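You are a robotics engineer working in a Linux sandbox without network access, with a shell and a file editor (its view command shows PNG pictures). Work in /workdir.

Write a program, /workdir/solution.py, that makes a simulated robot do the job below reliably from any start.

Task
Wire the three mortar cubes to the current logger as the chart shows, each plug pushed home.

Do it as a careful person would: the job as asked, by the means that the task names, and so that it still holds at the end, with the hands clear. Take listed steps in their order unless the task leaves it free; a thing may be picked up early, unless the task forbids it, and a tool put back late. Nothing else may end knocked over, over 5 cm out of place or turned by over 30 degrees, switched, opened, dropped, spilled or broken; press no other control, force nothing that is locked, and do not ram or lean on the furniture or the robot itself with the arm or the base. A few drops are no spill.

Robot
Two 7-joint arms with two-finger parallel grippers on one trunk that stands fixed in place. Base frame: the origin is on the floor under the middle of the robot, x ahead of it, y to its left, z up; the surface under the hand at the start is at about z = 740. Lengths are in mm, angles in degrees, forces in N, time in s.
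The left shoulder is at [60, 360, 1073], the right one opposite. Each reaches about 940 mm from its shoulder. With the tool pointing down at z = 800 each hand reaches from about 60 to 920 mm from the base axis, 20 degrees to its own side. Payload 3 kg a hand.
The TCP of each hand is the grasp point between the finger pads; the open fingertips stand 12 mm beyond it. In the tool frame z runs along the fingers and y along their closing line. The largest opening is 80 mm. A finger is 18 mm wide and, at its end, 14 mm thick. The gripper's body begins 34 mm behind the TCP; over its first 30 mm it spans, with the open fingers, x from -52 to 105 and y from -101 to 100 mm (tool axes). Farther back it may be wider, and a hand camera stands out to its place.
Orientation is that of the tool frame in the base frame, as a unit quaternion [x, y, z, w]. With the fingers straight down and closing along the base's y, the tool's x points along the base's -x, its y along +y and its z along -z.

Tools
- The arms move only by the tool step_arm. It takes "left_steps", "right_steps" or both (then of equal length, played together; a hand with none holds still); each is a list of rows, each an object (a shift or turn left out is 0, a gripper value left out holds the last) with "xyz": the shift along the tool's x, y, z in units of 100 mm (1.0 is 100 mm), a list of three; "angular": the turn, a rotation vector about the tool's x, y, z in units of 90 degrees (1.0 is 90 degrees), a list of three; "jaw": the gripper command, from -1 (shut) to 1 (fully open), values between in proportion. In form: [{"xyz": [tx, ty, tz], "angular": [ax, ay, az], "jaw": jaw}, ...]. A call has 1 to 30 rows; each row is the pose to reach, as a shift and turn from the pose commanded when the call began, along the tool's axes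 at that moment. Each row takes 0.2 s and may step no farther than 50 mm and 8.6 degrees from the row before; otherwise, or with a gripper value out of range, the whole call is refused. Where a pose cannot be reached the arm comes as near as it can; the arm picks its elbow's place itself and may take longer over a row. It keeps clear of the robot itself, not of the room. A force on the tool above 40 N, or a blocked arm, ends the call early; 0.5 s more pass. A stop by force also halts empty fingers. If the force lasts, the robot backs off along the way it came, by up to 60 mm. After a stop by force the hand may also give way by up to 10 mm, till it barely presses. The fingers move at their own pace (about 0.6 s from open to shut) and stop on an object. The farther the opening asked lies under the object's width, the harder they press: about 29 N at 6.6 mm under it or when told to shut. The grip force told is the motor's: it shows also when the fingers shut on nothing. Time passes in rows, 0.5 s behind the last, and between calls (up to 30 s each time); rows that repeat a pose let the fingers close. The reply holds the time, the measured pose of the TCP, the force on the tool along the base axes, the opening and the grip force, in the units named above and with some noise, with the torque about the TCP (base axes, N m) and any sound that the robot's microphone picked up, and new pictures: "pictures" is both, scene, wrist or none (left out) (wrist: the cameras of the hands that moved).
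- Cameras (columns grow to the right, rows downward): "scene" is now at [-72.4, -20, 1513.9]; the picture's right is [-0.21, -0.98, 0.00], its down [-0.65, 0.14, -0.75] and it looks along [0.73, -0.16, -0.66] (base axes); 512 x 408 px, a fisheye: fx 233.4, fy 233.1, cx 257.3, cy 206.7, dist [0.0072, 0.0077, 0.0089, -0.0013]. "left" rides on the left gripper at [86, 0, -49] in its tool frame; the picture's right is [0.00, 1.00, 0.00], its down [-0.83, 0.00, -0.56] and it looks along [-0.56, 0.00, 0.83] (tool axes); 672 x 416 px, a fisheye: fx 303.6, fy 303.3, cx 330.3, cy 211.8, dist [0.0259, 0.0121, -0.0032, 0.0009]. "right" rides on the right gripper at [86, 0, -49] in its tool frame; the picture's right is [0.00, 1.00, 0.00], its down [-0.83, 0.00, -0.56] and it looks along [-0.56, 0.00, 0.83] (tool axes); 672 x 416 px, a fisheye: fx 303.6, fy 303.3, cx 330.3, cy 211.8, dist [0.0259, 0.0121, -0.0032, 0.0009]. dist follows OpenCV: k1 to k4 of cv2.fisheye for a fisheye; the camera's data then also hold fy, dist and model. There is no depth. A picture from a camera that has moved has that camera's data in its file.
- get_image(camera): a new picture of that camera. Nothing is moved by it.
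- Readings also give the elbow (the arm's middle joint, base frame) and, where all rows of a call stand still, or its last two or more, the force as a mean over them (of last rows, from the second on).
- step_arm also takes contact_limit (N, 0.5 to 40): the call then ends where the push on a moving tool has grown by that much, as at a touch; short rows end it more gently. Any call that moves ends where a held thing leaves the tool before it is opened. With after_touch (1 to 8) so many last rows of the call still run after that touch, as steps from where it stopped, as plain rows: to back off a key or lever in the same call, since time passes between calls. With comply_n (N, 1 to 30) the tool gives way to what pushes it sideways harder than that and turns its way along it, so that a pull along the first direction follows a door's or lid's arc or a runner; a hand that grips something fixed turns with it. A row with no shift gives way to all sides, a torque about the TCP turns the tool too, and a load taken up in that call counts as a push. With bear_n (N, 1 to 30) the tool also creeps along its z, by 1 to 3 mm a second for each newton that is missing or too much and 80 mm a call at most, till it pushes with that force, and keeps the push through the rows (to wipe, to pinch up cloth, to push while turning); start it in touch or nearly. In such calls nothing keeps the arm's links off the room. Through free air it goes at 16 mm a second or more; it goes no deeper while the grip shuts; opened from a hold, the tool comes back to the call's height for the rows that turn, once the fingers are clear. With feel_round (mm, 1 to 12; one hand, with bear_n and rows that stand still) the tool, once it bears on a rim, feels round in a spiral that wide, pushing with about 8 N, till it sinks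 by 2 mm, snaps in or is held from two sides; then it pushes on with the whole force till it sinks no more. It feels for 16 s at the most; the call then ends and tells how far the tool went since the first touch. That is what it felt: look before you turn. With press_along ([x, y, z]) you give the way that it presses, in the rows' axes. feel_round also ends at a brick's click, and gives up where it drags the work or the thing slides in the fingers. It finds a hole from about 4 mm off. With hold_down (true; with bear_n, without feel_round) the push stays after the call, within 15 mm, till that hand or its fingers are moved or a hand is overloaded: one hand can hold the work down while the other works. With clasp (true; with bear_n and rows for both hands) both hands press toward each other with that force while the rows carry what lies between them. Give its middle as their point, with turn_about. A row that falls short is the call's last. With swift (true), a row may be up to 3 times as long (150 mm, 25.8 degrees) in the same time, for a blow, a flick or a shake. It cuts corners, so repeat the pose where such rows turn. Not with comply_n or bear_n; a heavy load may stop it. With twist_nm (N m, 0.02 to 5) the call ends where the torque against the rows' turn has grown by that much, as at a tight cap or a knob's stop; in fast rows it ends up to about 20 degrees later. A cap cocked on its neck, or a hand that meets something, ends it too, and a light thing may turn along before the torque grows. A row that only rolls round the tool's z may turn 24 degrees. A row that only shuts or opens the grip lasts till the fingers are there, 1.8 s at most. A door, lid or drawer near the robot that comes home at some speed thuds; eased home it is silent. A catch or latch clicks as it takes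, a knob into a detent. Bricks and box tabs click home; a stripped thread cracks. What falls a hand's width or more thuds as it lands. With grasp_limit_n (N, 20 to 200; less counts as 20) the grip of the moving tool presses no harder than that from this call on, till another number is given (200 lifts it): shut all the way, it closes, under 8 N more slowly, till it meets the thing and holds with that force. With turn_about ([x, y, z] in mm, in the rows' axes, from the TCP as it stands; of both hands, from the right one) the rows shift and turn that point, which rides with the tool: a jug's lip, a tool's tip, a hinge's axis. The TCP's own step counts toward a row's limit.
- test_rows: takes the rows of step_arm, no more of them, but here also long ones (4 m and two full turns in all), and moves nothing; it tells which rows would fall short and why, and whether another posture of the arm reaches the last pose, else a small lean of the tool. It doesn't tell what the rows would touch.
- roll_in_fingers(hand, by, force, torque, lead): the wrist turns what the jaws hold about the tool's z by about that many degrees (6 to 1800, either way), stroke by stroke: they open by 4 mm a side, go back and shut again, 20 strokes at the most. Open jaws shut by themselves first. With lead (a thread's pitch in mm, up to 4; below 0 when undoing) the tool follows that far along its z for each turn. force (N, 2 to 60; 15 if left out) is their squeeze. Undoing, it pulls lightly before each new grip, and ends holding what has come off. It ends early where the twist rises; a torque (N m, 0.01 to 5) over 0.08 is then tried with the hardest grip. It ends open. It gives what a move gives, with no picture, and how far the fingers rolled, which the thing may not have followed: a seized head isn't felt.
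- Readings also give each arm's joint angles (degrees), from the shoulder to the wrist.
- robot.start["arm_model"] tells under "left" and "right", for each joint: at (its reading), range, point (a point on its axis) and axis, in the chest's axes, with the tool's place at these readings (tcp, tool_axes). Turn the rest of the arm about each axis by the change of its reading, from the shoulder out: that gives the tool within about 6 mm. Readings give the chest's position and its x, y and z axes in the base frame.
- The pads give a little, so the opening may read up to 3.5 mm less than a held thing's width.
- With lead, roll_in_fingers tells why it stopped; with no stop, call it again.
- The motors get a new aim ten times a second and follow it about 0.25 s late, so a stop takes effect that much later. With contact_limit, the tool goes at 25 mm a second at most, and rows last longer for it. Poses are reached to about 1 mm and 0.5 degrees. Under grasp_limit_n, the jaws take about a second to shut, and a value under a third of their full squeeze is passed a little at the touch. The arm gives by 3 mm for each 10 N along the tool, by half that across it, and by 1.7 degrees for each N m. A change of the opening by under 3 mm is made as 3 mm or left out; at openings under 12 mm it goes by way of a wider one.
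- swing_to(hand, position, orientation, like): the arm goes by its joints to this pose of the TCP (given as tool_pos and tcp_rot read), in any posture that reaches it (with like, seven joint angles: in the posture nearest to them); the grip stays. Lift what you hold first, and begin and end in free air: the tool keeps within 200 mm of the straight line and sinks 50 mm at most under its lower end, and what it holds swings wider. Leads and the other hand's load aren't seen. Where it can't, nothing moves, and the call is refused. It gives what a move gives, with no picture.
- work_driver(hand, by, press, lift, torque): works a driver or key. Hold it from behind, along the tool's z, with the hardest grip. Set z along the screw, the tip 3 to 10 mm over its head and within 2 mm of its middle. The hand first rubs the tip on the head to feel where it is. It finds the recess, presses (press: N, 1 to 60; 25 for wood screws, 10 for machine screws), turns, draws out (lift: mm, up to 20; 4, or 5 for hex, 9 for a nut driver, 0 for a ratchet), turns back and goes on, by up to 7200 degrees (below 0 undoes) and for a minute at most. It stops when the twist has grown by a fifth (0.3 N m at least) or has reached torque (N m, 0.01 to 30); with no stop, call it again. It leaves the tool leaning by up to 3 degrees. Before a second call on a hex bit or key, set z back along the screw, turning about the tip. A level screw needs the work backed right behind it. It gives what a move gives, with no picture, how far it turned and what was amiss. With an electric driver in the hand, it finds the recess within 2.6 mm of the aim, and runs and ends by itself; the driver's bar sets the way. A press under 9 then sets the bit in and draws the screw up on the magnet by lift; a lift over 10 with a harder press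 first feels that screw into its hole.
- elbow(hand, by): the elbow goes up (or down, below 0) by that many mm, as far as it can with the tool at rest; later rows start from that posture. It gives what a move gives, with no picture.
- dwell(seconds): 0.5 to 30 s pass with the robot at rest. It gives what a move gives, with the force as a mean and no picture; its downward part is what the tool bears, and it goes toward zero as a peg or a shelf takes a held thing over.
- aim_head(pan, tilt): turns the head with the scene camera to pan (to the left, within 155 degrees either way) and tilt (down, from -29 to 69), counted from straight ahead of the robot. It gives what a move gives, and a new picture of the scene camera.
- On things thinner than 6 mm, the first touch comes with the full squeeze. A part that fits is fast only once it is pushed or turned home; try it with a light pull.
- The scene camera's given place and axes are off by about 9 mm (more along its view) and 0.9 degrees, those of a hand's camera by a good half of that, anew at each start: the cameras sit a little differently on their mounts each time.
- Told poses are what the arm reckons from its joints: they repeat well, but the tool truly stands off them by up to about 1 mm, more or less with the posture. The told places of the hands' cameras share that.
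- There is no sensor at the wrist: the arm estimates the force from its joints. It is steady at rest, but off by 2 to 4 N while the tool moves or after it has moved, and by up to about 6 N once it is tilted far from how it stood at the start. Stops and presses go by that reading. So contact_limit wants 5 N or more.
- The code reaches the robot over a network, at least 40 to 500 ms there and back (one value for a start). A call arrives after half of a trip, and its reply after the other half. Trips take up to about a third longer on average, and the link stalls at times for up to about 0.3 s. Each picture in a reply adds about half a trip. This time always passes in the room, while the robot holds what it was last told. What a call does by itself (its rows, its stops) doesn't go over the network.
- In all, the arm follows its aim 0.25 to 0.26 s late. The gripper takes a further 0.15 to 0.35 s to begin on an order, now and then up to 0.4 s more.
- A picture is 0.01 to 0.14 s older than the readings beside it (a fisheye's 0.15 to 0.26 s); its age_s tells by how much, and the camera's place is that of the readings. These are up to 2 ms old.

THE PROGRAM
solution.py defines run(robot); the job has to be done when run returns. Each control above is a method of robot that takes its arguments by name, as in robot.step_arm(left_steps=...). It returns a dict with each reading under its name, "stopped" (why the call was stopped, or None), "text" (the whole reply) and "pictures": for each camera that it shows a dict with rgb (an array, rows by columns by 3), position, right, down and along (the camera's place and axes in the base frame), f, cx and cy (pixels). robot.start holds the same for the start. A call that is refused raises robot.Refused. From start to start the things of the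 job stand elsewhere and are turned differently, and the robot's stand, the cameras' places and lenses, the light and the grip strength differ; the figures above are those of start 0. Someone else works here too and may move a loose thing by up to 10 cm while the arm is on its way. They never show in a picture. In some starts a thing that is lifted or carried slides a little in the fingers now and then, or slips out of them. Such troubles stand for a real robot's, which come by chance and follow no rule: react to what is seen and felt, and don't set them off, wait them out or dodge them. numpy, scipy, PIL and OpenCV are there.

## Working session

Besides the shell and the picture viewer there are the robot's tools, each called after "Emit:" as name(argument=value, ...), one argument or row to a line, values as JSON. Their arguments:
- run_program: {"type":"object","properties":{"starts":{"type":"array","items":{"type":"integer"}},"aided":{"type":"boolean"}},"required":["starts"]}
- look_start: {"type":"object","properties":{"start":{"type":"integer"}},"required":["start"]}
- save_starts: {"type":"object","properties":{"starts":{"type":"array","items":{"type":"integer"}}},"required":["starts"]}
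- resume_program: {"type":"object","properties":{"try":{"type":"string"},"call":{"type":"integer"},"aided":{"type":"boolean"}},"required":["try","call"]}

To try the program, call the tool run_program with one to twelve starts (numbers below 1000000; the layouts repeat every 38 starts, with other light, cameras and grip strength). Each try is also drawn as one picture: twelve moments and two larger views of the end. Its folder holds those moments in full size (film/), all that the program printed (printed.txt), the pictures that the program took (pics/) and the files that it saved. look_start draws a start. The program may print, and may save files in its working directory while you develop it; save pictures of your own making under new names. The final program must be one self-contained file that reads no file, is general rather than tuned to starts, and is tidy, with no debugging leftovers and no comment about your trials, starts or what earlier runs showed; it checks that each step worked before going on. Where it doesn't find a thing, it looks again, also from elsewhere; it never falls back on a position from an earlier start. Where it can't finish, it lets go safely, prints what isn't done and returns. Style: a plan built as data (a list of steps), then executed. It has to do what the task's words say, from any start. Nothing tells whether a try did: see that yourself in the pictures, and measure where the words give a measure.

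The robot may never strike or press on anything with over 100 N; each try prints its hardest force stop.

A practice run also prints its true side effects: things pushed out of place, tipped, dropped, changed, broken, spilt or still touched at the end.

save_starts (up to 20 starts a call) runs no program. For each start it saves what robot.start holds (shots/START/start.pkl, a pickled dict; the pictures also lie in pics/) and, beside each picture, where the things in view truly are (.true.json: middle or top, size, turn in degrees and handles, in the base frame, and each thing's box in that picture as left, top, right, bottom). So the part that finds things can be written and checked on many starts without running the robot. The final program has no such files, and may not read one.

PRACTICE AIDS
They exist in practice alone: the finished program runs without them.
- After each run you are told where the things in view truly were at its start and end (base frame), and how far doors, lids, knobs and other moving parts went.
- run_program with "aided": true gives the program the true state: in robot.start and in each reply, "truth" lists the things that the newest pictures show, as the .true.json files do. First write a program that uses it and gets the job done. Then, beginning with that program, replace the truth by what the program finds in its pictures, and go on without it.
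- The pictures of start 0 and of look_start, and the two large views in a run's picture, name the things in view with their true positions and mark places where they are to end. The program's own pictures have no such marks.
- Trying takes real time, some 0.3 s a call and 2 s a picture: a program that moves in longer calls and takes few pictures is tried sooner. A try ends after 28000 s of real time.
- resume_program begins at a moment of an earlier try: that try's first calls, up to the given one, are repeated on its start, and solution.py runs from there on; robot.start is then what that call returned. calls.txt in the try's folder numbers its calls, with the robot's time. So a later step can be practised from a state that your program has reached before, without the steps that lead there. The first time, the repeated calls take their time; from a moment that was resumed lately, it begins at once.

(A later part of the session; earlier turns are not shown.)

Emit:
run_program(
  starts=[115,120,121,123,126,127,128,129,130,133,134,135],
  aided=true,
)

```text
start 115: the program ran to its end; ended at 1249 s after 451 calls; force stops 1, the hardest at 40 N; side effects: none; picture: runs/027_start115/film.png
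truly, at the start (base frame, mm): red lead middle [455.0, 170.0, 742.0]; red plug middle [413.0, -18.0, 746.0], turned -6.0 degrees; red plug middle [453.0, -23.0, 746.0], turned -6.0 degrees; black lead middle [630.0, 262.0, 743.0]; black plug middle [513.0, 108.0, 746.0], turned -16.0 degrees; black plug middle [550.0, 90.0, 746.0], turned -30.0 degrees; red lead middle [611.0, 199.0, 743.0]; red plug middle [621.0, 17.0, 746.0], turned 8.0 degrees; red plug middle [664.0, 3.0, 746.0], turned 10.0 degrees; black lead middle [420.0, -186.0, 741.0]; black plug middle [524.0, -23.0, 746.0], turned -38.0 degrees; black plug middle [555.0, -48.0, 746.0], turned -38.0 degrees; red lead middle [461.0, -433.0, 742.0]; red plug middle [518.0, -249.0, 746.0], turned -23.0 degrees; red plug middle [555.0, -264.0, 746.0], turned -23.0 degrees; black lead middle [659.0, -327.0, 742.0]
truly, at the end (base frame, mm): red lead middle [536.0, 14.0, 758.0]; red plug middle [705.0, -146.0, 780.0], turned -140.0 degrees; red plug middle [705.0, 169.0, 800.0], turned 91.0 degrees; black lead middle [544.0, 98.0, 756.0]; black plug middle [705.0, -95.0, 780.0], turned 93.0 degrees; black plug middle [705.0, 257.0, 800.0], turned -93.0 degrees; red lead middle [548.0, 132.0, 754.0]; red plug middle [705.0, -51.0, 780.0], turned 103.0 degrees; red plug middle [705.0, 301.0, 800.0], turned 91.0 degrees; black lead middle [534.0, -32.0, 758.0]; black plug middle [705.0, 125.0, 800.0], turned 85.0 degrees; black plug middle [703.0, -189.0, 780.0], turned 34.0 degrees; red lead middle [535.0, -142.0, 756.0]; red plug middle [705.0, 42.0, 780.0], turned 88.0 degrees; red plug middle [699.0, -281.0, 800.0], turned -51.0 degrees; black lead middle [543.0, -169.0, 757.0]
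all six leads are plugged home

start 120: the program ran to its end; ended at 1388 s after 487 calls; force stops 0; side effects: none; picture: runs/027_start120/film.png
truly, at the start (base frame, mm): red lead middle [363.0, 220.0, 742.0]; red plug middle [397.0, 29.0, 746.0], turned 16.0 degrees; red plug middle [435.0, 40.0, 746.0], turned 16.0 degrees; black lead middle [492.0, 135.0, 742.0]; black plug middle [468.0, -57.0, 746.0], turned -1.0 degrees; black plug middle [508.0, -58.0, 746.0], turned -1.0 degrees; red lead middle [587.0, 135.0, 742.0]; red plug middle [555.0, -35.0, 746.0], turned -31.0 degrees; red plug middle [588.0, -56.0, 746.0], turned -31.0 degrees; black lead middle [473.0, -375.0, 743.0]; black plug middle [389.0, -217.0, 746.0], turned 8.0 degrees; black plug middle [418.0, -180.0, 746.0], turned 18.0 degrees; red lead middle [484.0, -401.0, 743.0]; red plug middle [474.0, -212.0, 746.0], turned -3.0 degrees; red plug middle [511.0, -207.0, 746.0], turned 2.0 degrees; black lead middle [540.0, -310.0, 743.0]
truly, at the end (base frame, mm): red lead middle [485.0, 125.0, 759.0]; red plug middle [655.0, -45.0, 780.0], turned -94.0 degrees; red plug middle [639.0, 309.0, 800.0], turned 108.0 degrees; black lead middle [494.0, 105.0, 760.0]; black plug middle [655.0, -89.0, 780.0], turned 91.0 degrees; black plug middle [651.0, 267.0, 800.0], turned -174.0 degrees; red lead middle [491.0, 13.0, 755.0]; red plug middle [655.0, -139.0, 780.0], turned -112.0 degrees; red plug middle [654.0, 172.0, 800.0], turned -94.0 degrees; black lead middle [487.0, -62.0, 760.0]; black plug middle [653.0, 127.0, 800.0], turned -108.0 degrees; black plug middle [655.0, -183.0, 780.0], turned -90.0 degrees; red lead middle [502.0, -124.0, 756.0]; red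 plug middle [655.0, 49.0, 780.0], turned -86.0 degrees; red plug middle [653.0, -299.0, 800.0], turned 53.0 degrees; black lead middle [483.0, -165.0, 755.0]
all six leads are plugged home

start 121: the program ran to its end; ended at 2236 s after 793 calls; force stops 0; side effects: none; picture: runs/027_start121/film.png
truly, at the start (base frame, mm): red lead middle [502.0, 194.0, 742.0]; red plug middle [525.0, 2.0, 746.0], turned 14.0 degrees; red plug middle [564.0, 11.0, 746.0], turned 13.0 degrees; black lead middle [677.0, 182.0, 742.0]; black plug middle [606.0, 2.0, 746.0], turned -15.0 degrees; black plug middle [644.0, -9.0, 746.0], turned -15.0 degrees; red lead middle [730.0, 153.0, 743.0]; red plug middle [719.0, -30.0, 746.0], turned -14.0 degrees; red plug middle [757.0, -40.0, 746.0], turned -13.0 degrees; black lead middle [437.0, -222.0, 638.0]; black plug middle [519.0, -127.0, 746.0], turned 139.0 degrees; black plug middle [541.0, -157.0, 746.0], turned 141.0 degrees; red lead middle [639.0, -412.0, 742.0]; red plug middle [597.0, -223.0, 746.0], turned 7.0 degrees; red plug middle [636.0, -218.0, 746.0], turned 7.0 degrees; black lead middle [723.0, -324.0, 742.0]
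truly, at the end (base frame, mm): red lead middle [645.0, 128.0, 762.0]; red plug middle [804.0, -57.0, 780.0], turned -104.0 degrees; red plug middle [805.0, 319.0, 800.0], turned 91.0 degrees; black lead middle [668.0, 86.0, 764.0]; black plug middle [804.0, -101.0, 780.0], turned 89.0 degrees; black plug middle [805.0, 275.0, 800.0], turned -90.0 degrees; red lead middle [683.0, 1.0, 753.0]; red plug middle [804.0, -151.0, 780.0], turned -91.0 degrees; red plug middle [805.0, 155.0, 800.0], turned 90.0 degrees; black lead middle [651.0, -125.0, 768.0]; black plug middle [803.0, -7.0, 780.0], turned -64.0 degrees; black plug middle [802.0, -331.0, 800.0], turned 83.0 degrees; red lead middle [635.0, -126.0, 762.0]; red plug middle [805.0, 37.0, 780.0], turned -89.0 degrees; red plug middle [804.0, -287.0, 800.0], turned -87.0 degrees; black lead middle [649.0, -75.0, 757.0]
all six leads are plugged home

start 123: the program ran to its end; ended at 3203 s after 1124 calls; force stops 2, the hardest at 40 N; side effects: lg cube c tipped; lg cube c was pushed out of place; picture: runs/027_start123/film.png
truly, at the start (base frame, mm): red lead middle [510.0, 294.0, 742.0]; red plug middle [421.0, 121.0, 746.0], turned -21.0 degrees; red plug middle [459.0, 110.0, 746.0], turned -23.0 degrees; black lead middle [644.0, 281.0, 743.0]; black plug middle [528.0, 135.0, 746.0], turned -40.0 degrees; black plug middle [559.0, 109.0, 746.0], turned -41.0 degrees; red lead middle [615.0, 265.0, 743.0]; red plug middle [636.0, 73.0, 746.0], turned 12.0 degrees; red plug middle [675.0, 80.0, 746.0], turned 13.0 degrees; black lead middle [335.0, -94.0, 625.0]; black plug middle [409.0, -3.0, 746.0], turned -44.0 degrees; black plug middle [426.0, -31.0, 746.0],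 turned -59.0 degrees; red lead middle [435.0, -246.0, 742.0]; red plug middle [495.0, -62.0, 746.0], turned -25.0 degrees; red plug middle [531.0, -79.0, 746.0], turned -27.0 degrees; black lead middle [632.0, -221.0, 742.0]
truly, at the end (base frame, mm): red lead middle [598.0, 214.0, 768.0]; red plug middle [704.0, -5.0, 780.0], turned 88.0 degrees; red plug middle [703.0, 348.0, 800.0], turned 90.0 degrees; black lead middle [586.0, 124.0, 764.0]; black plug middle [704.0, -49.0, 780.0], turned 89.0 degrees; black plug middle [705.0, 304.0, 800.0], turned 89.0 degrees; red lead middle [538.0, 57.0, 754.0]; red plug middle [704.0, -100.0, 780.0], turned 118.0 degrees; red plug middle [705.0, 218.0, 800.0], turned -91.0 degrees; black lead middle [411.0, -307.0, 668.0]; black plug middle [522.0, -341.0, 871.0], turned 93.0 degrees; red lead middle [548.0, -132.0, 802.0]; red plug middle [705.0, 88.0, 780.0], turned -80.0 degrees; red plug middle [559.0, -364.0, 870.0], turned 55.0 degrees; black lead middle [543.0, 44.0, 756.0]; black plug middle [705.0, 174.0, 800.0], turned -58.0 degrees
ERROR RuntimeError('time cap')

start 126: the program ran to its end; ended at 1867 s after 704 calls; force stops 2, the hardest at 44 N; side effects: none; picture: runs/027_start126/film.png
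truly, at the start (base frame, mm): red lead middle [521.0, 273.0, 742.0]; red plug middle [468.0, 87.0, 746.0], turned -10.0 degrees; red plug middle [508.0, 80.0, 746.0], turned -10.0 degrees; black lead middle [638.0, 364.0, 743.0]; black plug middle [669.0, 179.0, 746.0], turned 7.0 degrees; black plug middle [570.0, 190.0, 746.0], turned -33.0 degrees; red lead middle [693.0, 276.0, 742.0]; red plug middle [614.0, 105.0, 746.0], turned -23.0 degrees; red plug middle [649.0, 85.0, 746.0], turned -14.0 degrees; black lead middle [406.0, -246.0, 682.0]; black plug middle [491.0, -115.0, 746.0], turned 149.0 degrees; black plug middle [523.0, -138.0, 746.0], turned 136.0 degrees; red lead middle [599.0, -182.0, 742.0]; red plug middle [546.0, 4.0, 746.0], turned 10.0 degrees; red plug middle [585.0, 11.0, 746.0], turned 10.0 degrees; black lead middle [694.0, -199.0, 742.0]
truly, at the end (base frame, mm): red lead middle [585.0, 104.0, 758.0]; red plug middle [755.0, -56.0, 780.0], turned 121.0 degrees; red plug middle [755.0, 259.0, 800.0], turned 93.0 degrees; black lead middle [631.0, 172.0, 757.0]; black plug middle [755.0, 357.0, 800.0], turned 91.0 degrees; black plug middle [755.0, -6.0, 780.0], turned -92.0 degrees; red lead middle [684.0, 231.0, 767.0]; red plug middle [755.0, 38.0, 780.0], turned 165.0 degrees; red plug middle [755.0, 401.0, 800.0], turned 90.0 degrees; black lead middle [605.0, -43.0, 758.0]; black plug middle [755.0, 88.0, 780.0], turned 83.0 degrees; black plug middle [755.0, -237.0, 800.0], turned 90.0 degrees; red lead middle [590.0, -35.0, 756.0]; red plug middle [755.0, 132.0, 780.0], turned -82.0 degrees; red plug middle [755.0, -193.0, 800.0], turned -84.0 degrees; black lead middle [679.0, 100.0, 764.0]
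all six leads are plugged home

start 127: the program ran to its end; ended at 1597 s after 628 calls; force stops 1, the hardest at 40 N; side effects: none; picture: runs/027_start127/film.png
truly, at the start (base frame, mm): red lead middle [573.0, 313.0, 743.0]; red plug middle [481.0, 134.0, 746.0], turned -20.0 degrees; red plug middle [524.0, 136.0, 746.0], turned -43.0 degrees; black lead middle [587.0, 277.0, 745.0]; black plug middle [551.0, 81.0, 746.0], turned -9.0 degrees; black plug middle [587.0, 93.0, 746.0], turned -9.0 degrees; red lead middle [634.0, 309.0, 743.0]; red plug middle [651.0, 120.0, 746.0], turned 6.0 degrees; red plug middle [690.0, 122.0, 746.0], turned 13.0 degrees; black lead middle [508.0, -346.0, 742.0]; black plug middle [485.0, -154.0, 746.0], turned 1.0 degrees; black plug middle [525.0, -154.0, 746.0], turned 1.0 degrees; red lead middle [640.0, -240.0, 742.0]; red plug middle [558.0, -65.0, 746.0], turned 19.0 degrees; red plug middle [595.0, -51.0, 746.0], turned 19.0 degrees; black lead middle [698.0, -164.0, 742.0]
truly, at the end (base frame, mm): red lead middle [662.0, 215.0, 761.0]; red plug middle [755.0, 41.0, 780.0], turned 90.0 degrees; red plug middle [755.0, 410.0, 800.0], turned 90.0 degrees; black lead middle [627.0, 178.0, 758.0]; black plug middle [755.0, -3.0, 780.0], turned 89.0 degrees; black plug middle [755.0, 366.0, 800.0], turned -87.0 degrees; red lead middle [651.0, 129.0, 758.0]; red plug middle [755.0, -53.0, 780.0], turned -97.0 degrees; red plug middle [755.0, 262.0, 800.0], turned 90.0 degrees; black lead middle [595.0, -61.0, 764.0]; black plug middle [712.0, -239.0, 800.0], turned 85.0 degrees; black plug middle [755.0, 91.0, 780.0], turned -85.0 degrees; red lead middle [604.0, -25.0, 764.0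]; red plug middle [755.0, 135.0, 780.0], turned -89.0 degrees; red plug middle [720.0, -195.0, 800.0], turned 69.0 degrees; black lead middle [673.0, 33.0, 759.0]
all six leads are plugged home

start 128: the program ran to its end; ended at 1971 s after 719 calls; force stops 0; side effects: none; picture: runs/027_start128/film.png
truly, at the start (base frame, mm): red lead middle [443.0, 202.0, 657.0]; red plug middle [532.0, 93.0, 746.0], turned 0.0 degrees; red plug middle [556.0, 124.0, 746.0], turned 39.0 degrees; black lead middle [597.0, 230.0, 742.0]; black plug middle [611.0, 37.0, 746.0], turned 10.0 degrees; black plug middle [650.0, 44.0, 746.0], turned 10.0 degrees; red lead middle [711.0, 312.0, 742.0]; red plug middle [686.0, 125.0, 746.0], turned -10.0 degrees; red plug middle [725.0, 117.0, 746.0], turned -10.0 degrees; black lead middle [441.0, -183.0, 657.0]; black plug middle [535.0, -83.0, 746.0], turned 136.0 degrees; black plug middle [560.0, -111.0, 746.0], turned 128.0 degrees; red lead middle [577.0, -299.0, 743.0]; red plug middle [612.0, -109.0, 746.0], turned -22.0 degrees; red plug middle [650.0, -120.0, 746.0], turned -21.0 degrees; black lead middle [633.0, -154.0, 743.0]
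truly, at the end (base frame, mm): red lead middle [646.0, 92.0, 755.0]; red plug middle [805.0, -50.0, 780.0], turned -92.0 degrees; red plug middle [805.0, 272.0, 800.0], turned 94.0 degrees; black lead middle [660.0, 175.0, 759.0]; black plug middle [805.0, 0.0, 780.0], turned 113.0 degrees; black plug middle [805.0, 359.0, 800.0], turned 92.0 degrees; red lead middle [731.0, 225.0, 764.0]; red plug middle [805.0, 44.0, 780.0], turned -90.0 degrees; red plug middle [805.0, 403.0, 800.0], turned 90.0 degrees; black lead middle [646.0, -61.0, 756.0]; black plug middle [805.0, 94.0, 780.0], turned 88.0 degrees; black plug middle [805.0, -226.0, 800.0], turned 90.0 degrees; red lead middle [640.0, -46.0, 756.0]; red plug middle [805.0, 137.0, 780.0], turned -65.0 degrees; red plug middle [805.0, -182.0, 800.0], turned -88.0 degrees; black lead middle [716.0, 22.0, 763.0]
all six leads are plugged home

start 129: the program ran to its end; ended at 1382 s after 525 calls; force stops 2, the hardest at 40 N; side effects: none; picture: runs/027_start129/film.png
truly, at the start (base frame, mm): red lead middle [511.0, 369.0, 742.0]; red plug middle [493.0, 177.0, 746.0], turned 1.0 degrees; red plug middle [533.0, 177.0, 746.0], turned 1.0 degrees; black lead middle [637.0, 344.0, 742.0]; black plug middle [612.0, 152.0, 746.0], turned -1.0 degrees; black plug middle [652.0, 151.0, 746.0], turned -1.0 degrees; red lead middle [645.0, 249.0, 742.0]; red plug middle [641.0, 54.0, 746.0], turned 20.0 degrees; red plug middle [679.0, 66.0, 746.0], turned 20.0 degrees; black lead middle [442.0, -165.0, 740.0]; black plug middle [480.0, 25.0, 746.0], turned -16.0 degrees; black plug middle [518.0, 13.0, 746.0], turned -17.0 degrees; red lead middle [629.0, -295.0, 742.0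]; red plug middle [562.0, -114.0, 746.0], turned 14.0 degrees; red plug middle [601.0, -104.0, 746.0], turned 14.0 degrees; black lead middle [715.0, -213.0, 742.0]
truly, at the end (base frame, mm): red lead middle [593.0, 228.0, 757.0]; red plug middle [755.0, 48.0, 780.0], turned -121.0 degrees; red plug middle [755.0, 405.0, 800.0], turned 92.0 degrees; black lead middle [620.0, 188.0, 758.0]; black plug middle [755.0, 4.0, 780.0], turned -99.0 degrees; black plug middle [755.0, 361.0, 800.0], turned 90.0 degrees; red lead middle [589.0, 124.0, 754.0]; red plug middle [755.0, -46.0, 780.0], turned 96.0 degrees; red plug middle [754.0, 270.0, 800.0], turned 137.0 degrees; black lead middle [589.0, 34.0, 762.0]; black plug middle [754.0, 226.0, 800.0], turned 89.0 degrees; black plug middle [755.0, -90.0, 780.0], turned -90.0 degrees; red lead middle [611.0, -60.0, 758.0]; red plug middle [755.0, 142.0, 780.0], turned -90.0 degrees; red plug middle [755.0, -194.0, 800.0], turned -87.0 degrees; black lead middle [598.0, -60.0, 760.0]
all six leads are plugged home

start 130: the program ran to its end; ended at 1482 s after 581 calls; force stops 0; side effects: none; picture: runs/027_start130/film.png
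truly, at the start (base frame, mm): red lead middle [410.0, 352.0, 742.0]; red plug middle [393.0, 160.0, 746.0], turned 1.0 degrees; red plug middle [433.0, 160.0, 746.0], turned 178.0 degrees; black lead middle [465.0, 255.0, 743.0]; black plug middle [447.0, 62.0, 746.0], turned 36.0 degrees; black plug middle [481.0, 82.0, 746.0], turned 40.0 degrees; red lead middle [552.0, 246.0, 743.0]; red plug middle [589.0, 56.0, 746.0], turned 17.0 degrees; red plug middle [627.0, 68.0, 746.0], turned 17.0 degrees; black lead middle [367.0, -272.0, 742.0]; black plug middle [385.0, -79.0, 746.0], turned -11.0 degrees; black plug middle [424.0, -87.0, 746.0], turned -11.0 degrees; red lead middle [480.0, -261.0, 743.0]; red plug middle [461.0, -67.0, 746.0], turned 1.0 degrees; red plug middle [500.0, -73.0, 746.0], turned -15.0 degrees; black lead middle [482.0, -296.0, 743.0]
truly, at the end (base frame, mm): red lead middle [513.0, 224.0, 764.0]; red plug middle [655.0, 407.0, 800.0], turned 93.0 degrees; red plug middle [655.0, 40.0, 780.0], turned 90.0 degrees; black lead middle [541.0, 195.0, 760.0]; black plug middle [655.0, 363.0, 800.0], turned 91.0 degrees; black plug middle [655.0, -4.0, 780.0], turned 94.0 degrees; red lead middle [500.0, 129.0, 754.0]; red plug middle [655.0, -54.0, 780.0], turned 93.0 degrees; red plug middle [655.0, 272.0, 800.0], turned 92.0 degrees; black lead middle [491.0, 34.0, 757.0]; black plug middle [655.0, 228.0, 800.0], turned -63.0 degrees; black plug middle [655.0, -98.0, 780.0], turned -32.0 degrees; red lead middle [488.0, -40.0, 757.0]; red plug middle [655.0, 134.0, 780.0], turned 88.0 degrees; red plug middle [655.0, -198.0, 800.0], turned -83.0 degrees; black lead middle [492.0, -95.0, 755.0]
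all six leads are plugged home

start 133: the program ran to its end; ended at 1844 s after 643 calls; force stops 0; side effects: none; picture: runs/027_start133/film.png
truly, at the start (base frame, mm): red lead middle [364.0, 234.0, 701.0]; red plug middle [445.0, 79.0, 746.0], turned 30.0 degrees; red plug middle [477.0, 100.0, 746.0], turned 16.0 degrees; black lead middle [548.0, 217.0, 742.0]; black plug middle [498.0, 31.0, 746.0], turned -9.0 degrees; black plug middle [537.0, 24.0, 746.0], turned -9.0 degrees; red lead middle [664.0, 165.0, 768.0]; red plug middle [591.0, 13.0, 746.0], turned -32.0 degrees; red plug middle [625.0, -8.0, 746.0], turned -46.0 degrees; black lead middle [559.0, -355.0, 743.0]; black plug middle [447.0, -198.0, 746.0], turned -57.0 degrees; black plug middle [482.0, -176.0, 746.0], turned 112.0 degrees; red lead middle [492.0, -375.0, 743.0]; red plug middle [525.0, -186.0, 746.0], turned -111.0 degrees; red plug middle [566.0, -197.0, 746.0], turned -19.0 degrees; black lead middle [637.0, -310.0, 743.0]
truly, at the end (base frame, mm): red lead middle [566.0, 180.0, 757.0]; red plug middle [705.0, -3.0, 780.0], turned 102.0 degrees; red plug middle [705.0, 329.0, 800.0], turned 95.0 degrees; black lead middle [579.0, 127.0, 758.0]; black plug middle [705.0, 285.0, 800.0], turned 90.0 degrees; black plug middle [704.0, -47.0, 780.0], turned 114.0 degrees; red lead middle [547.0, 63.0, 757.0]; red plug middle [705.0, -97.0, 780.0], turned 90.0 degrees; red plug middle [705.0, 217.0, 800.0], turned 90.0 degrees; black lead middle [548.0, -151.0, 756.0]; black plug middle [705.0, 48.0, 780.0], turned 59.0 degrees; black plug middle [703.0, -344.0, 800.0], turned 75.0 degrees; red lead middle [552.0, -114.0, 755.0]; red plug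 middle [705.0, 91.0, 780.0], turned -88.0 degrees; red plug middle [705.0, -300.0, 800.0], turned -86.0 degrees; black lead middle [537.0, 36.0, 754.0]
all six leads are plugged home

start 134: the program ran to its end; ended at 1711 s after 646 calls; force stops 2, the hardest at 40 N; side effects: none; picture: runs/027_start134/film.png
truly, at the start (base frame, mm): red lead middle [513.0, 292.0, 744.0]; red plug middle [433.0, 115.0, 746.0], turned -12.0 degrees; red plug middle [470.0, 105.0, 746.0], turned 27.0 degrees; black lead middle [488.0, 203.0, 744.0]; black plug middle [465.0, 17.0, 746.0], turned -1.0 degrees; black plug middle [505.0, 14.0, 746.0], turned -4.0 degrees; red lead middle [567.0, 267.0, 743.0]; red plug middle [601.0, 77.0, 746.0], turned 18.0 degrees; red plug middle [641.0, 88.0, 746.0], turned 18.0 degrees; black lead middle [542.0, -207.0, 743.0]; black plug middle [544.0, -9.0, 746.0], turned -6.0 degrees; black plug middle [581.0, -24.0, 746.0], turned -5.0 degrees; red lead middle [554.0, -274.0, 743.0]; red plug middle [501.0, -89.0, 746.0], turned 16.0 degrees; red plug middle [541.0, -82.0, 746.0], turned 5.0 degrees; black lead middle [648.0, -333.0, 742.0]
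truly, at the end (base frame, mm): red lead middle [592.0, 201.0, 767.0]; red plug middle [705.0, -18.0, 780.0], turned 163.0 degrees; red plug middle [705.0, 347.0, 800.0], turned -90.0 degrees; black lead middle [540.0, 128.0, 756.0]; black plug middle [704.0, -61.0, 780.0], turned 96.0 degrees; black plug middle [705.0, 303.0, 800.0], turned 92.0 degrees; red lead middle [579.0, 100.0, 761.0]; red plug middle [705.0, -111.0, 780.0], turned -95.0 degrees; red plug middle [704.0, 225.0, 800.0], turned -90.0 degrees; black lead middle [558.0, -24.0, 756.0]; black plug middle [705.0, 181.0, 800.0], turned -61.0 degrees; black plug middle [705.0, -155.0, 780.0], turned -87.0 degrees; red lead middle [563.0, -108.0, 759.0]; red plug middle [705.0, 77.0, 780.0], turned -100.0 degrees; red plug middle [697.0, -262.0, 800.0], turned 107.0 degrees; black lead middle [545.0, -118.0, 759.0]
all six leads are plugged home

start 135: the program ran to its end; ended at 1697 s after 658 calls; force stops 3, the hardest at 44 N; side effects: none; picture: runs/027_start135/film.png
truly, at the start (base frame, mm): red lead middle [294.0, 217.0, 662.0]; red plug middle [389.0, 110.0, 746.0], turned 39.0 degrees; red plug middle [413.0, 139.0, 746.0], turned 53.0 degrees; black lead middle [431.0, 222.0, 742.0]; black plug middle [460.0, 31.0, 746.0], turned 15.0 degrees; black plug middle [499.0, 41.0, 746.0], turned 15.0 degrees; red lead middle [497.0, 278.0, 742.0]; red plug middle [558.0, 94.0, 746.0], turned 25.0 degrees; red plug middle [594.0, 111.0, 746.0], turned 25.0 degrees; black lead middle [391.0, -237.0, 742.0]; black plug middle [389.0, -44.0, 746.0], turned -5.0 degrees; black plug middle [429.0, -48.0, 746.0], turned -5.0 degrees; red lead middle [515.0, -270.0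, 742.0]; red plug middle [467.0, -83.0, 746.0], turned 9.0 degrees; red plug middle [506.0, -77.0, 746.0], turned 9.0 degrees; black lead middle [613.0, -292.0, 742.0]
truly, at the end (base frame, mm): red lead middle [524.0, 178.0, 757.0]; red plug middle [639.0, -17.0, 780.0], turned 94.0 degrees; red plug middle [654.0, 375.0, 800.0], turned 90.0 degrees; black lead middle [523.0, 112.0, 764.0]; black plug middle [643.0, -61.0, 780.0], turned -113.0 degrees; black plug middle [655.0, 331.0, 800.0], turned 92.0 degrees; red lead middle [501.0, 84.0, 757.0]; red plug middle [647.0, -110.0, 780.0], turned 100.0 degrees; red plug middle [655.0, 224.0, 800.0], turned 103.0 degrees; black lead middle [489.0, -10.0, 762.0]; black plug middle [653.0, -154.0, 780.0], turned 101.0 degrees; black plug middle [655.0, 180.0, 800.0], turned -179.0 degrees; red lead middle [478.0, -78.0, 757.0]; red plug middle [630.0, 77.0, 780.0], turned 41.0 degrees; red plug middle [643.0, -215.0, 800.0], turned -100.0 degrees; black lead middle [538.0, -14.0, 775.0]
all six leads are plugged home
```

```bash
cd /workdir && cp -r src old/src_027 && python3 dev/sum.py 027_start123 | cut -c1-260 | head -70; grep -c BUG runs/027_*/notes.txt
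```

```text
== 027_start123
48s c19 b11>C1 (419,-36,34) plug/r 0.05. h-3/1 F17 S33! r
133s c49 b10>L1 (382,11,84) <a plug was not where it had been seen>
161s c58 b10>L1 (382,11,84) UNSEEN seek cable/r 2.83 lay... <a cable was caught>
241s c84 b10>L1 (287,-589,-111) UNSEEN seek cable/r 3.14 lay... <a cable was caught>
318s c110 b10>L1 (295,-563,-103) UNSEEN seek cable/r 2.83 <a cable could not be pinched>
378s c130 b10>L1 (303,-578,-97) UNSEEN seek cable/r 3.14 <a cable could not be pinched>
437s c150 b10>L1 (282,-572,-125) UNSEEN seek cable/r 2.77 lay.. r <cube C had been moved>
537s c182 b10>L1 (305,-552,-85) UNSEEN seek cable/r 2.34 lay.
621s c207 b10>L1 (356,-431,-71) UNSEEN seek cable/r 2.28 lay.
705s c231 b10>L1 (348,90,56) UNSEEN seek cable/r 1.66 lay
786s c255 b10>L1 (380,8,60) UNSEEN seek cable/r 2.71 <a cable could not be pinched> r <cube C had been moved> r r
876s c289 b10>L1 (339,-42,91) UNSEEN seek cable/r 4.14 <a cable could not be pinched>
936s c309 b10>L1 (331,36,72) UNSEEN seek cable/r 3.14 <a cable could not be pinched>
983s c326 r4>L4 (635,82,-77) rake/l 0.04
1016s c340 r4>L4 (564,84,-113) move/l 0.15 lay
1070s c360 r4>L4 (591,38,-118) plug/l 0.0 h-2/1 F11 S2 L!
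1150s c389 r5>B0 (678,85,-106) cable/l 10.46 <a cable could not be pinched>
1186s c405 r5>B0 (678,85,-108) cable/l 9.52 lay
1247s c425 r5>B0 (680,84,-112) <a plug lies where it cannot be taken>
1260s c431 r5>B0 (680,84,-112) <a plug lies where it cannot be taken>
1275s c437 r5>B0 (680,84,-112) <a plug lies where it cannot be taken>
1289s c443 r5>B0 (680,84,-112) <a plug lies where it cannot be taken>
1303s c449 r5>B0 (680,84,-112) <a plug lies where it cannot be taken>
1317s c455 r5>B0 (680,84,-112) <a plug lies where it cannot be taken>
1331s c461 r5>B0 (680,84,-112) cable/l 1.54 lay... <a cable was caught>
1402s c484 r5>B0 (614,146,-150) move/l 0.0 lay
1459s c504 r5>B0 (522,27,-153) plug/l 0.0 h0/0 F15 S29 r S7 L! r
1570s c545 b8>B1 (598,-60,125) move/l 0.15 lay
1630s c568 b8>B1 (571,-19,126) plug/r 0.0 h-6/3 F17! r S43 r
1728s c601 b9>L5 (639,-29,110) rake/l 0.04
1770s c618 b9>L5 (582,-29,122) plug/r 0.39... <a cable was caught>
1830s c640 b9>L5 (581,-26,124) rake/l 0.04
1869s c657 b9>L5 (565,-24,125) plug/r 0.39 h-2/1 F14 r S13! r
1967s c694 b7>A1 (480,78,-66) plug/l 0.08 h-3/2 F10 S4 L!
2049s c724 b6>L3 (469,139,-112) cable/l 2.46 lay
2108s c744 b6>L3 (597,58,-37) plug/l 0.0 h-8/4 F18!
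2168s c766 r0>C0 (527,-86,63) cable/r 0.0 lay
2222s c786 r0>C0 (545,-147,70) plug/r 0.0 h-4/2 F13 S5 L! r
2300s c816 r1>L0 (494,-64,64) plug/r 0.0 h-2/1 F17!
2368s c839 r2>A0 (436,139,160) plug/l 0.03 h-3/1 F19
2460s c866 r3>L2 (403,146,-133) plug/l 0.0 h0/1 F11 S7!
2548s c897 b10>L1 (372,65,99) UNSEEN seek cable/r 2.22 lay
2623s c921 b10>L1 (346,-12,52) UNSEEN seek cable/r 2.09 lay.
2696s c945 b10>L1 (385,7,64) UNSEEN seek cable/r 2.28 <a cable could not be pinched>
2745s c964 b10>L1 (375,-13,85) UNSEEN seek cable/r 2.52 <a cable could not be pinched>
2796s c984 b10>L1 (355,-26,90) UNSEEN seek cable/r 2.34 lay
2866s c1007 b10>L1 (378,9,79) UNSEEN seek cable/r 2.4 <a cable could not be pinched>
2918s c1027 b10>L1 (383,47,60) UNSEEN seek cable/r 2.15 lay..
2994s c1052 b10>L1 (338,27,69) UNSEEN seek cable/r 2.22 lay.
3072s c1077 b10>L1 (362,32,112) UNSEEN seek <a plug lies where it cannot be taken>
3085s c1082 b10>L1 (621,-66,-98) <a plug was not where it had been seen> <cube C was not found again>
3132s c1100 b10>L1 (621,-66,-98) UNSEEN seek <a plug lies where it cannot be taken>
3156s c1108 b10>L1 (722,265,61) UNSEEN seek <a plug lies where it cannot be taken>
3182s c1116 b10>L1 (710,302,87) UNSEEN seek <a plug lies where it cannot be taken>
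runs/027_start115/notes.txt:0
runs/027_start120/notes.txt:0
runs/027_start121/notes.txt:0
runs/027_start123/notes.txt:0
runs/027_start126/notes.txt:0
runs/027_start127/notes.txt:0
runs/027_start128/notes.txt:0
runs/027_start129/notes.txt:0
runs/027_start130/notes.txt:0
runs/027_start133/notes.txt:0
runs/027_start134/notes.txt:0
runs/027_start135/notes.txt:0
```

View /workdir/runs/027_start123/film.png

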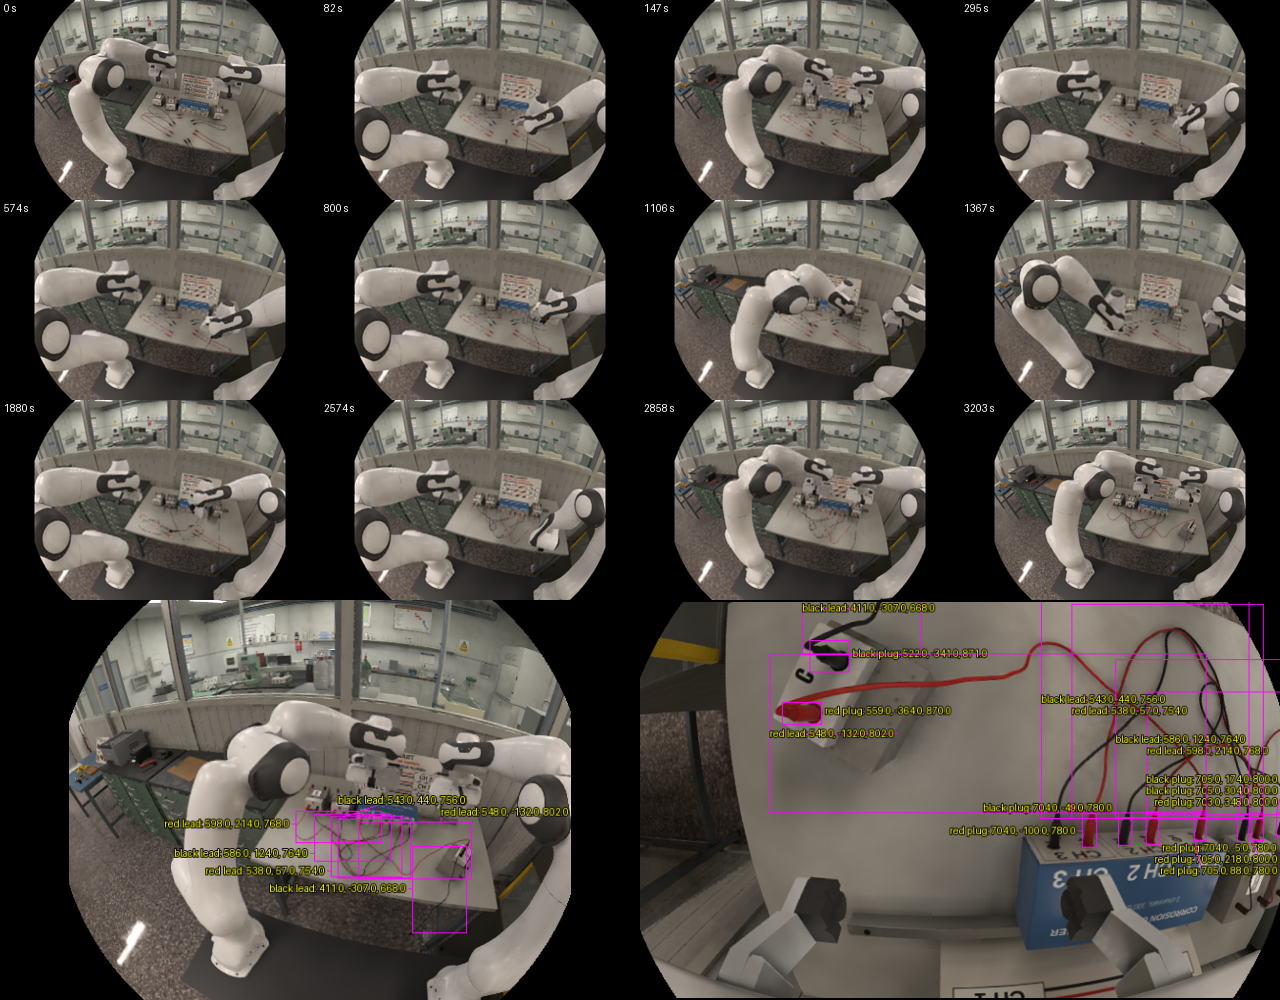

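```bash
cd /workdir && ls -ld --time-style=full-iso runs/027_*/film.png runs/026_*/film.png | awk '{print $6,substr($7,1,8),$9}' | sort; sed -n 1,75p runs/027_start123/notes.txt | cut -c1-200
```

```text
1970-01-01 00:00:00 runs/026_start34/film.png
1970-01-01 00:00:00 runs/026_start35/film.png
1970-01-01 00:00:00 runs/026_start36/film.png
1970-01-01 00:00:00 runs/026_start37/film.png
1970-01-01 00:00:00 runs/026_start38/film.png
1970-01-01 00:00:00 runs/026_start40/film.png
1970-01-01 00:00:00 runs/026_start42/film.png
1970-01-01 00:00:00 runs/026_start45/film.png
1970-01-01 00:00:00 runs/026_start49/film.png
1970-01-01 00:00:00 runs/026_start61/film.png
1970-01-01 00:00:00 runs/026_start62/film.png
1970-01-01 00:00:00 runs/026_start64/film.png
1970-01-01 00:00:00 runs/027_start115/film.png
1970-01-01 00:00:00 runs/027_start120/film.png
1970-01-01 00:00:00 runs/027_start121/film.png
1970-01-01 00:00:00 runs/027_start123/film.png
1970-01-01 00:00:00 runs/027_start126/film.png
1970-01-01 00:00:00 runs/027_start127/film.png
1970-01-01 00:00:00 runs/027_start128/film.png
1970-01-01 00:00:00 runs/027_start129/film.png
1970-01-01 00:00:00 runs/027_start130/film.png
1970-01-01 00:00:00 runs/027_start133/film.png
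1970-01-01 00:00:00 runs/027_start134/film.png
1970-01-01 00:00:00 runs/027_start135/film.png
things [(([709.9, -29.8, 780. ]), 0.0), (([710.2, 324.8, 800. ]), -0.1), (([680.6, 181.7, 800. ]), 9.4), (([ 679.4, -270.2,  800. ]), 3.2)]
  spelt ((2.3661438882399874), ('A', 'B', 'C')) 0.75
  spelt ((2.672007365743541), ('1', '2', '3')) 0.75
  spelt ((2.712153389737291), ('A', 'B', 'C')) 0.9
  spelt ((2.6429898128413156), ('2', '3', '1')) 0.67
  spelt ((2.3661438882399874), ('A', 'B', 'C')) 0.75
  spelt ((2.672007365743541), ('1', '2', '3')) 0.75
links [('cube A', '2'), ('cube B', '3'), ('cube C', '1')]
edge 379.90630855353845
plug black 11 [419.4 -35.8] 34 seen True -> cube C 1 t 48.1 call 19
 inspect 0.88 off [0.7 0.1 0. ] 1.0
 choice plug right cost 0.14 trouble 0.05 tilt 10.0 yaw 34 along -4
 hover 0.84 [-0.9  0.4  0. ] 0.0
 touch 0.3 rise 0.0 opening 17.0 width 10.2
  tug [ 479.5 -126.   893.2] [0.5 0.2 0.1] to [ 582.2 -267.7  905. ] call 29
 lined up {0, 1} [0.2 0.1 0. ] 3.2 w 10.2 F [ 0.8  1.4 -0.1] side False
 held -3.0 1.0 call 33
 feel 4 [17.2 -1.4  0.2] 0.1 None [7.1, -0.1, -0.6] [ 1.5 -0.3 -1.4] 10.2 : it sank and bears  call 35
  wiggle [-0.1  0.1 -0.4] [ 1.2 -1.5  6. ]
 shove width 0.9 went [33.1 -0.4 -1.4] of 165 snap True backed True call 41
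 slid 30.2 home True clean True
  label cube C 0.78 5.7 was 3.2
 refound cube C [ 706.9 -267.1  800. ] 5.7 moved [-2.8  1.3  0. ] looks 1 {0}
plug black 10 [382.5  10.8] 84 seen True -> the logger 1 t 132.6 call 49
 inspect -0.42 off [ 1.3 -0.2  0. ] -4.5
SETBACK a plug was not where it had been seen call 51
plug black 10 [382.5  10.8] 84 seen False -> the logger 1 t 160.9 call 58
 sought [ 287.  -589.3  745.5] -111 -1.5 call 60
 choice cable right cost 4.23 trouble 2.83 tilt 4.0 yaw 182 along -341
 draw out 398 touch 0.2 width 1.9
 lay trail [ 579.9 -109.8  745.5] [ 393.2 -415.5  745.5] 7.02
  tug [ 466.3 -292.9  863.9] [3.3 1.  0. ] to [ 465.9 -292.6  885. ] call 68
  tug [ 465.8 -293.3  870.7] [ 3.1  0.7 -1.4] to [ 465.9 -292.6  885. ] call 69
  tug [ 466.3 -292.1  878.8] [ 3.8  0.5 -2.4] to [ 465.9 -292.6  885. ] call 70
SETBACK a cable was caught call 76
plug black 10 [ 287.  -589.3] -111 seen False -> the logger 1 t 241.4 call 84
 sought [ 295.1 -562.9  745.5] -103 -1.5 call 86
 choice cable right cost 5.33 trouble 3.14 tilt 4.0 yaw 176 along -311
 draw out 438 touch 0.2 width 2.8
 lay trail [ 579.9 -109.8  745.5] [ 370.1 -443.5  745.5] 8.45
  tug [ 509.4 -293.   848.8] [ 4.5  0.8 -0.6] to [ 508.2 -292.7  885. ] call 94
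  tug [ 509.  -292.9  857.7] [ 4.1  0.2 -0.1] to [ 508.2 -292.7  885. ] call 95
  tug [ 509.1 -292.7  862. ] [ 3.   0.1 -1.5] to [ 508.2 -292.7  885. ] call 96
SETBACK a cable was caught call 102
plug black 10 [ 295.1 -562.9] -103 seen False -> the logger 1 t 318.4 call 110
 sought [ 302.6 -578.2  745.5] -97 -1.5 call 112
 choice cable right cost 6.63 trouble 2.83 tilt 4.0 yaw 180 along -308
 draw out 398 touch 0.1 width 0.0
SETBACK a cable could not be pinched call 122
plug black 10 [ 302.6 -578.2] -97 seen False -> the logger 1 t 378.4 call 130
 sought [ 281.5 -571.7  745.5] -125 -1.5 call 132
 choice cable right cost 7.34 trouble 3.14 tilt 4.0 yaw 180 along -355
 draw out 438 touch 3.5 width 0.0
SETBACK a cable could not be pinched call 142
plug black 10 [ 281.5 -571.7] -125 seen False -> the logger 1 t 437.3 call 150
 sought [ 305.1 -551.7  745.5] -85 -1.5 call 152
 choice cable right cost 7.77 trouble 2.77 tilt 4.0 yaw 180 along -252
 draw out 390 touch 0.3 width 2.5
 lay trail [ 579.9 -109.8  745.5] [ 394.5 -407.9  745.5] 5.68
  tug [ 462.1 -283.8  810.8] [ 1.8  1.2 -0.9] to [ 461.2 -284.1  885. ] call 160
  tug [ 462.6 -285.   856.7] [ 5.2 -1.1 -1.3] to [ 461.2 -284.1  885. ] call 161
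 not shown cube C
  label cube C 0.76 -4.0 was 5.7
 refound cube C [ 686.1 -253.4  800. ] -4.0 moved [-20.8  13.6   0. ] looks 1 {0}
SETBACK cube C had been moved call 175
plug black 10 [ 305.1 -551.7] -85 seen False -> the logger 1 t 537.2 call 182
 sought [ 355.9 -430.9  745.5] -71 -1.5 call 184
 choice cable right cost 6.53 trouble 2.34 tilt 4.0 yaw 170 along -226
 draw out 334 touch 0.3 width 1.9
 lay trail [579.9 -89.8 745.5] [ 414.9 -341.   745.5] 2.28
  tug [ 395.6 -177.9  817.9] [ 2.8  0.5 -0.5] to [ 395.6 -177.4  885. ] call 192
plug black 10 [ 355.9 -430.9] -71 seen False -> the logger 1 t 621.4 call 207
 sought [347.6  89.9 745.5] 56 -1.38 call 209
 choice cable right cost 7.26 trouble 2.28 tilt 4.0 yaw 162 along -179
 draw out 326 touch 0.2 width 2.2
```

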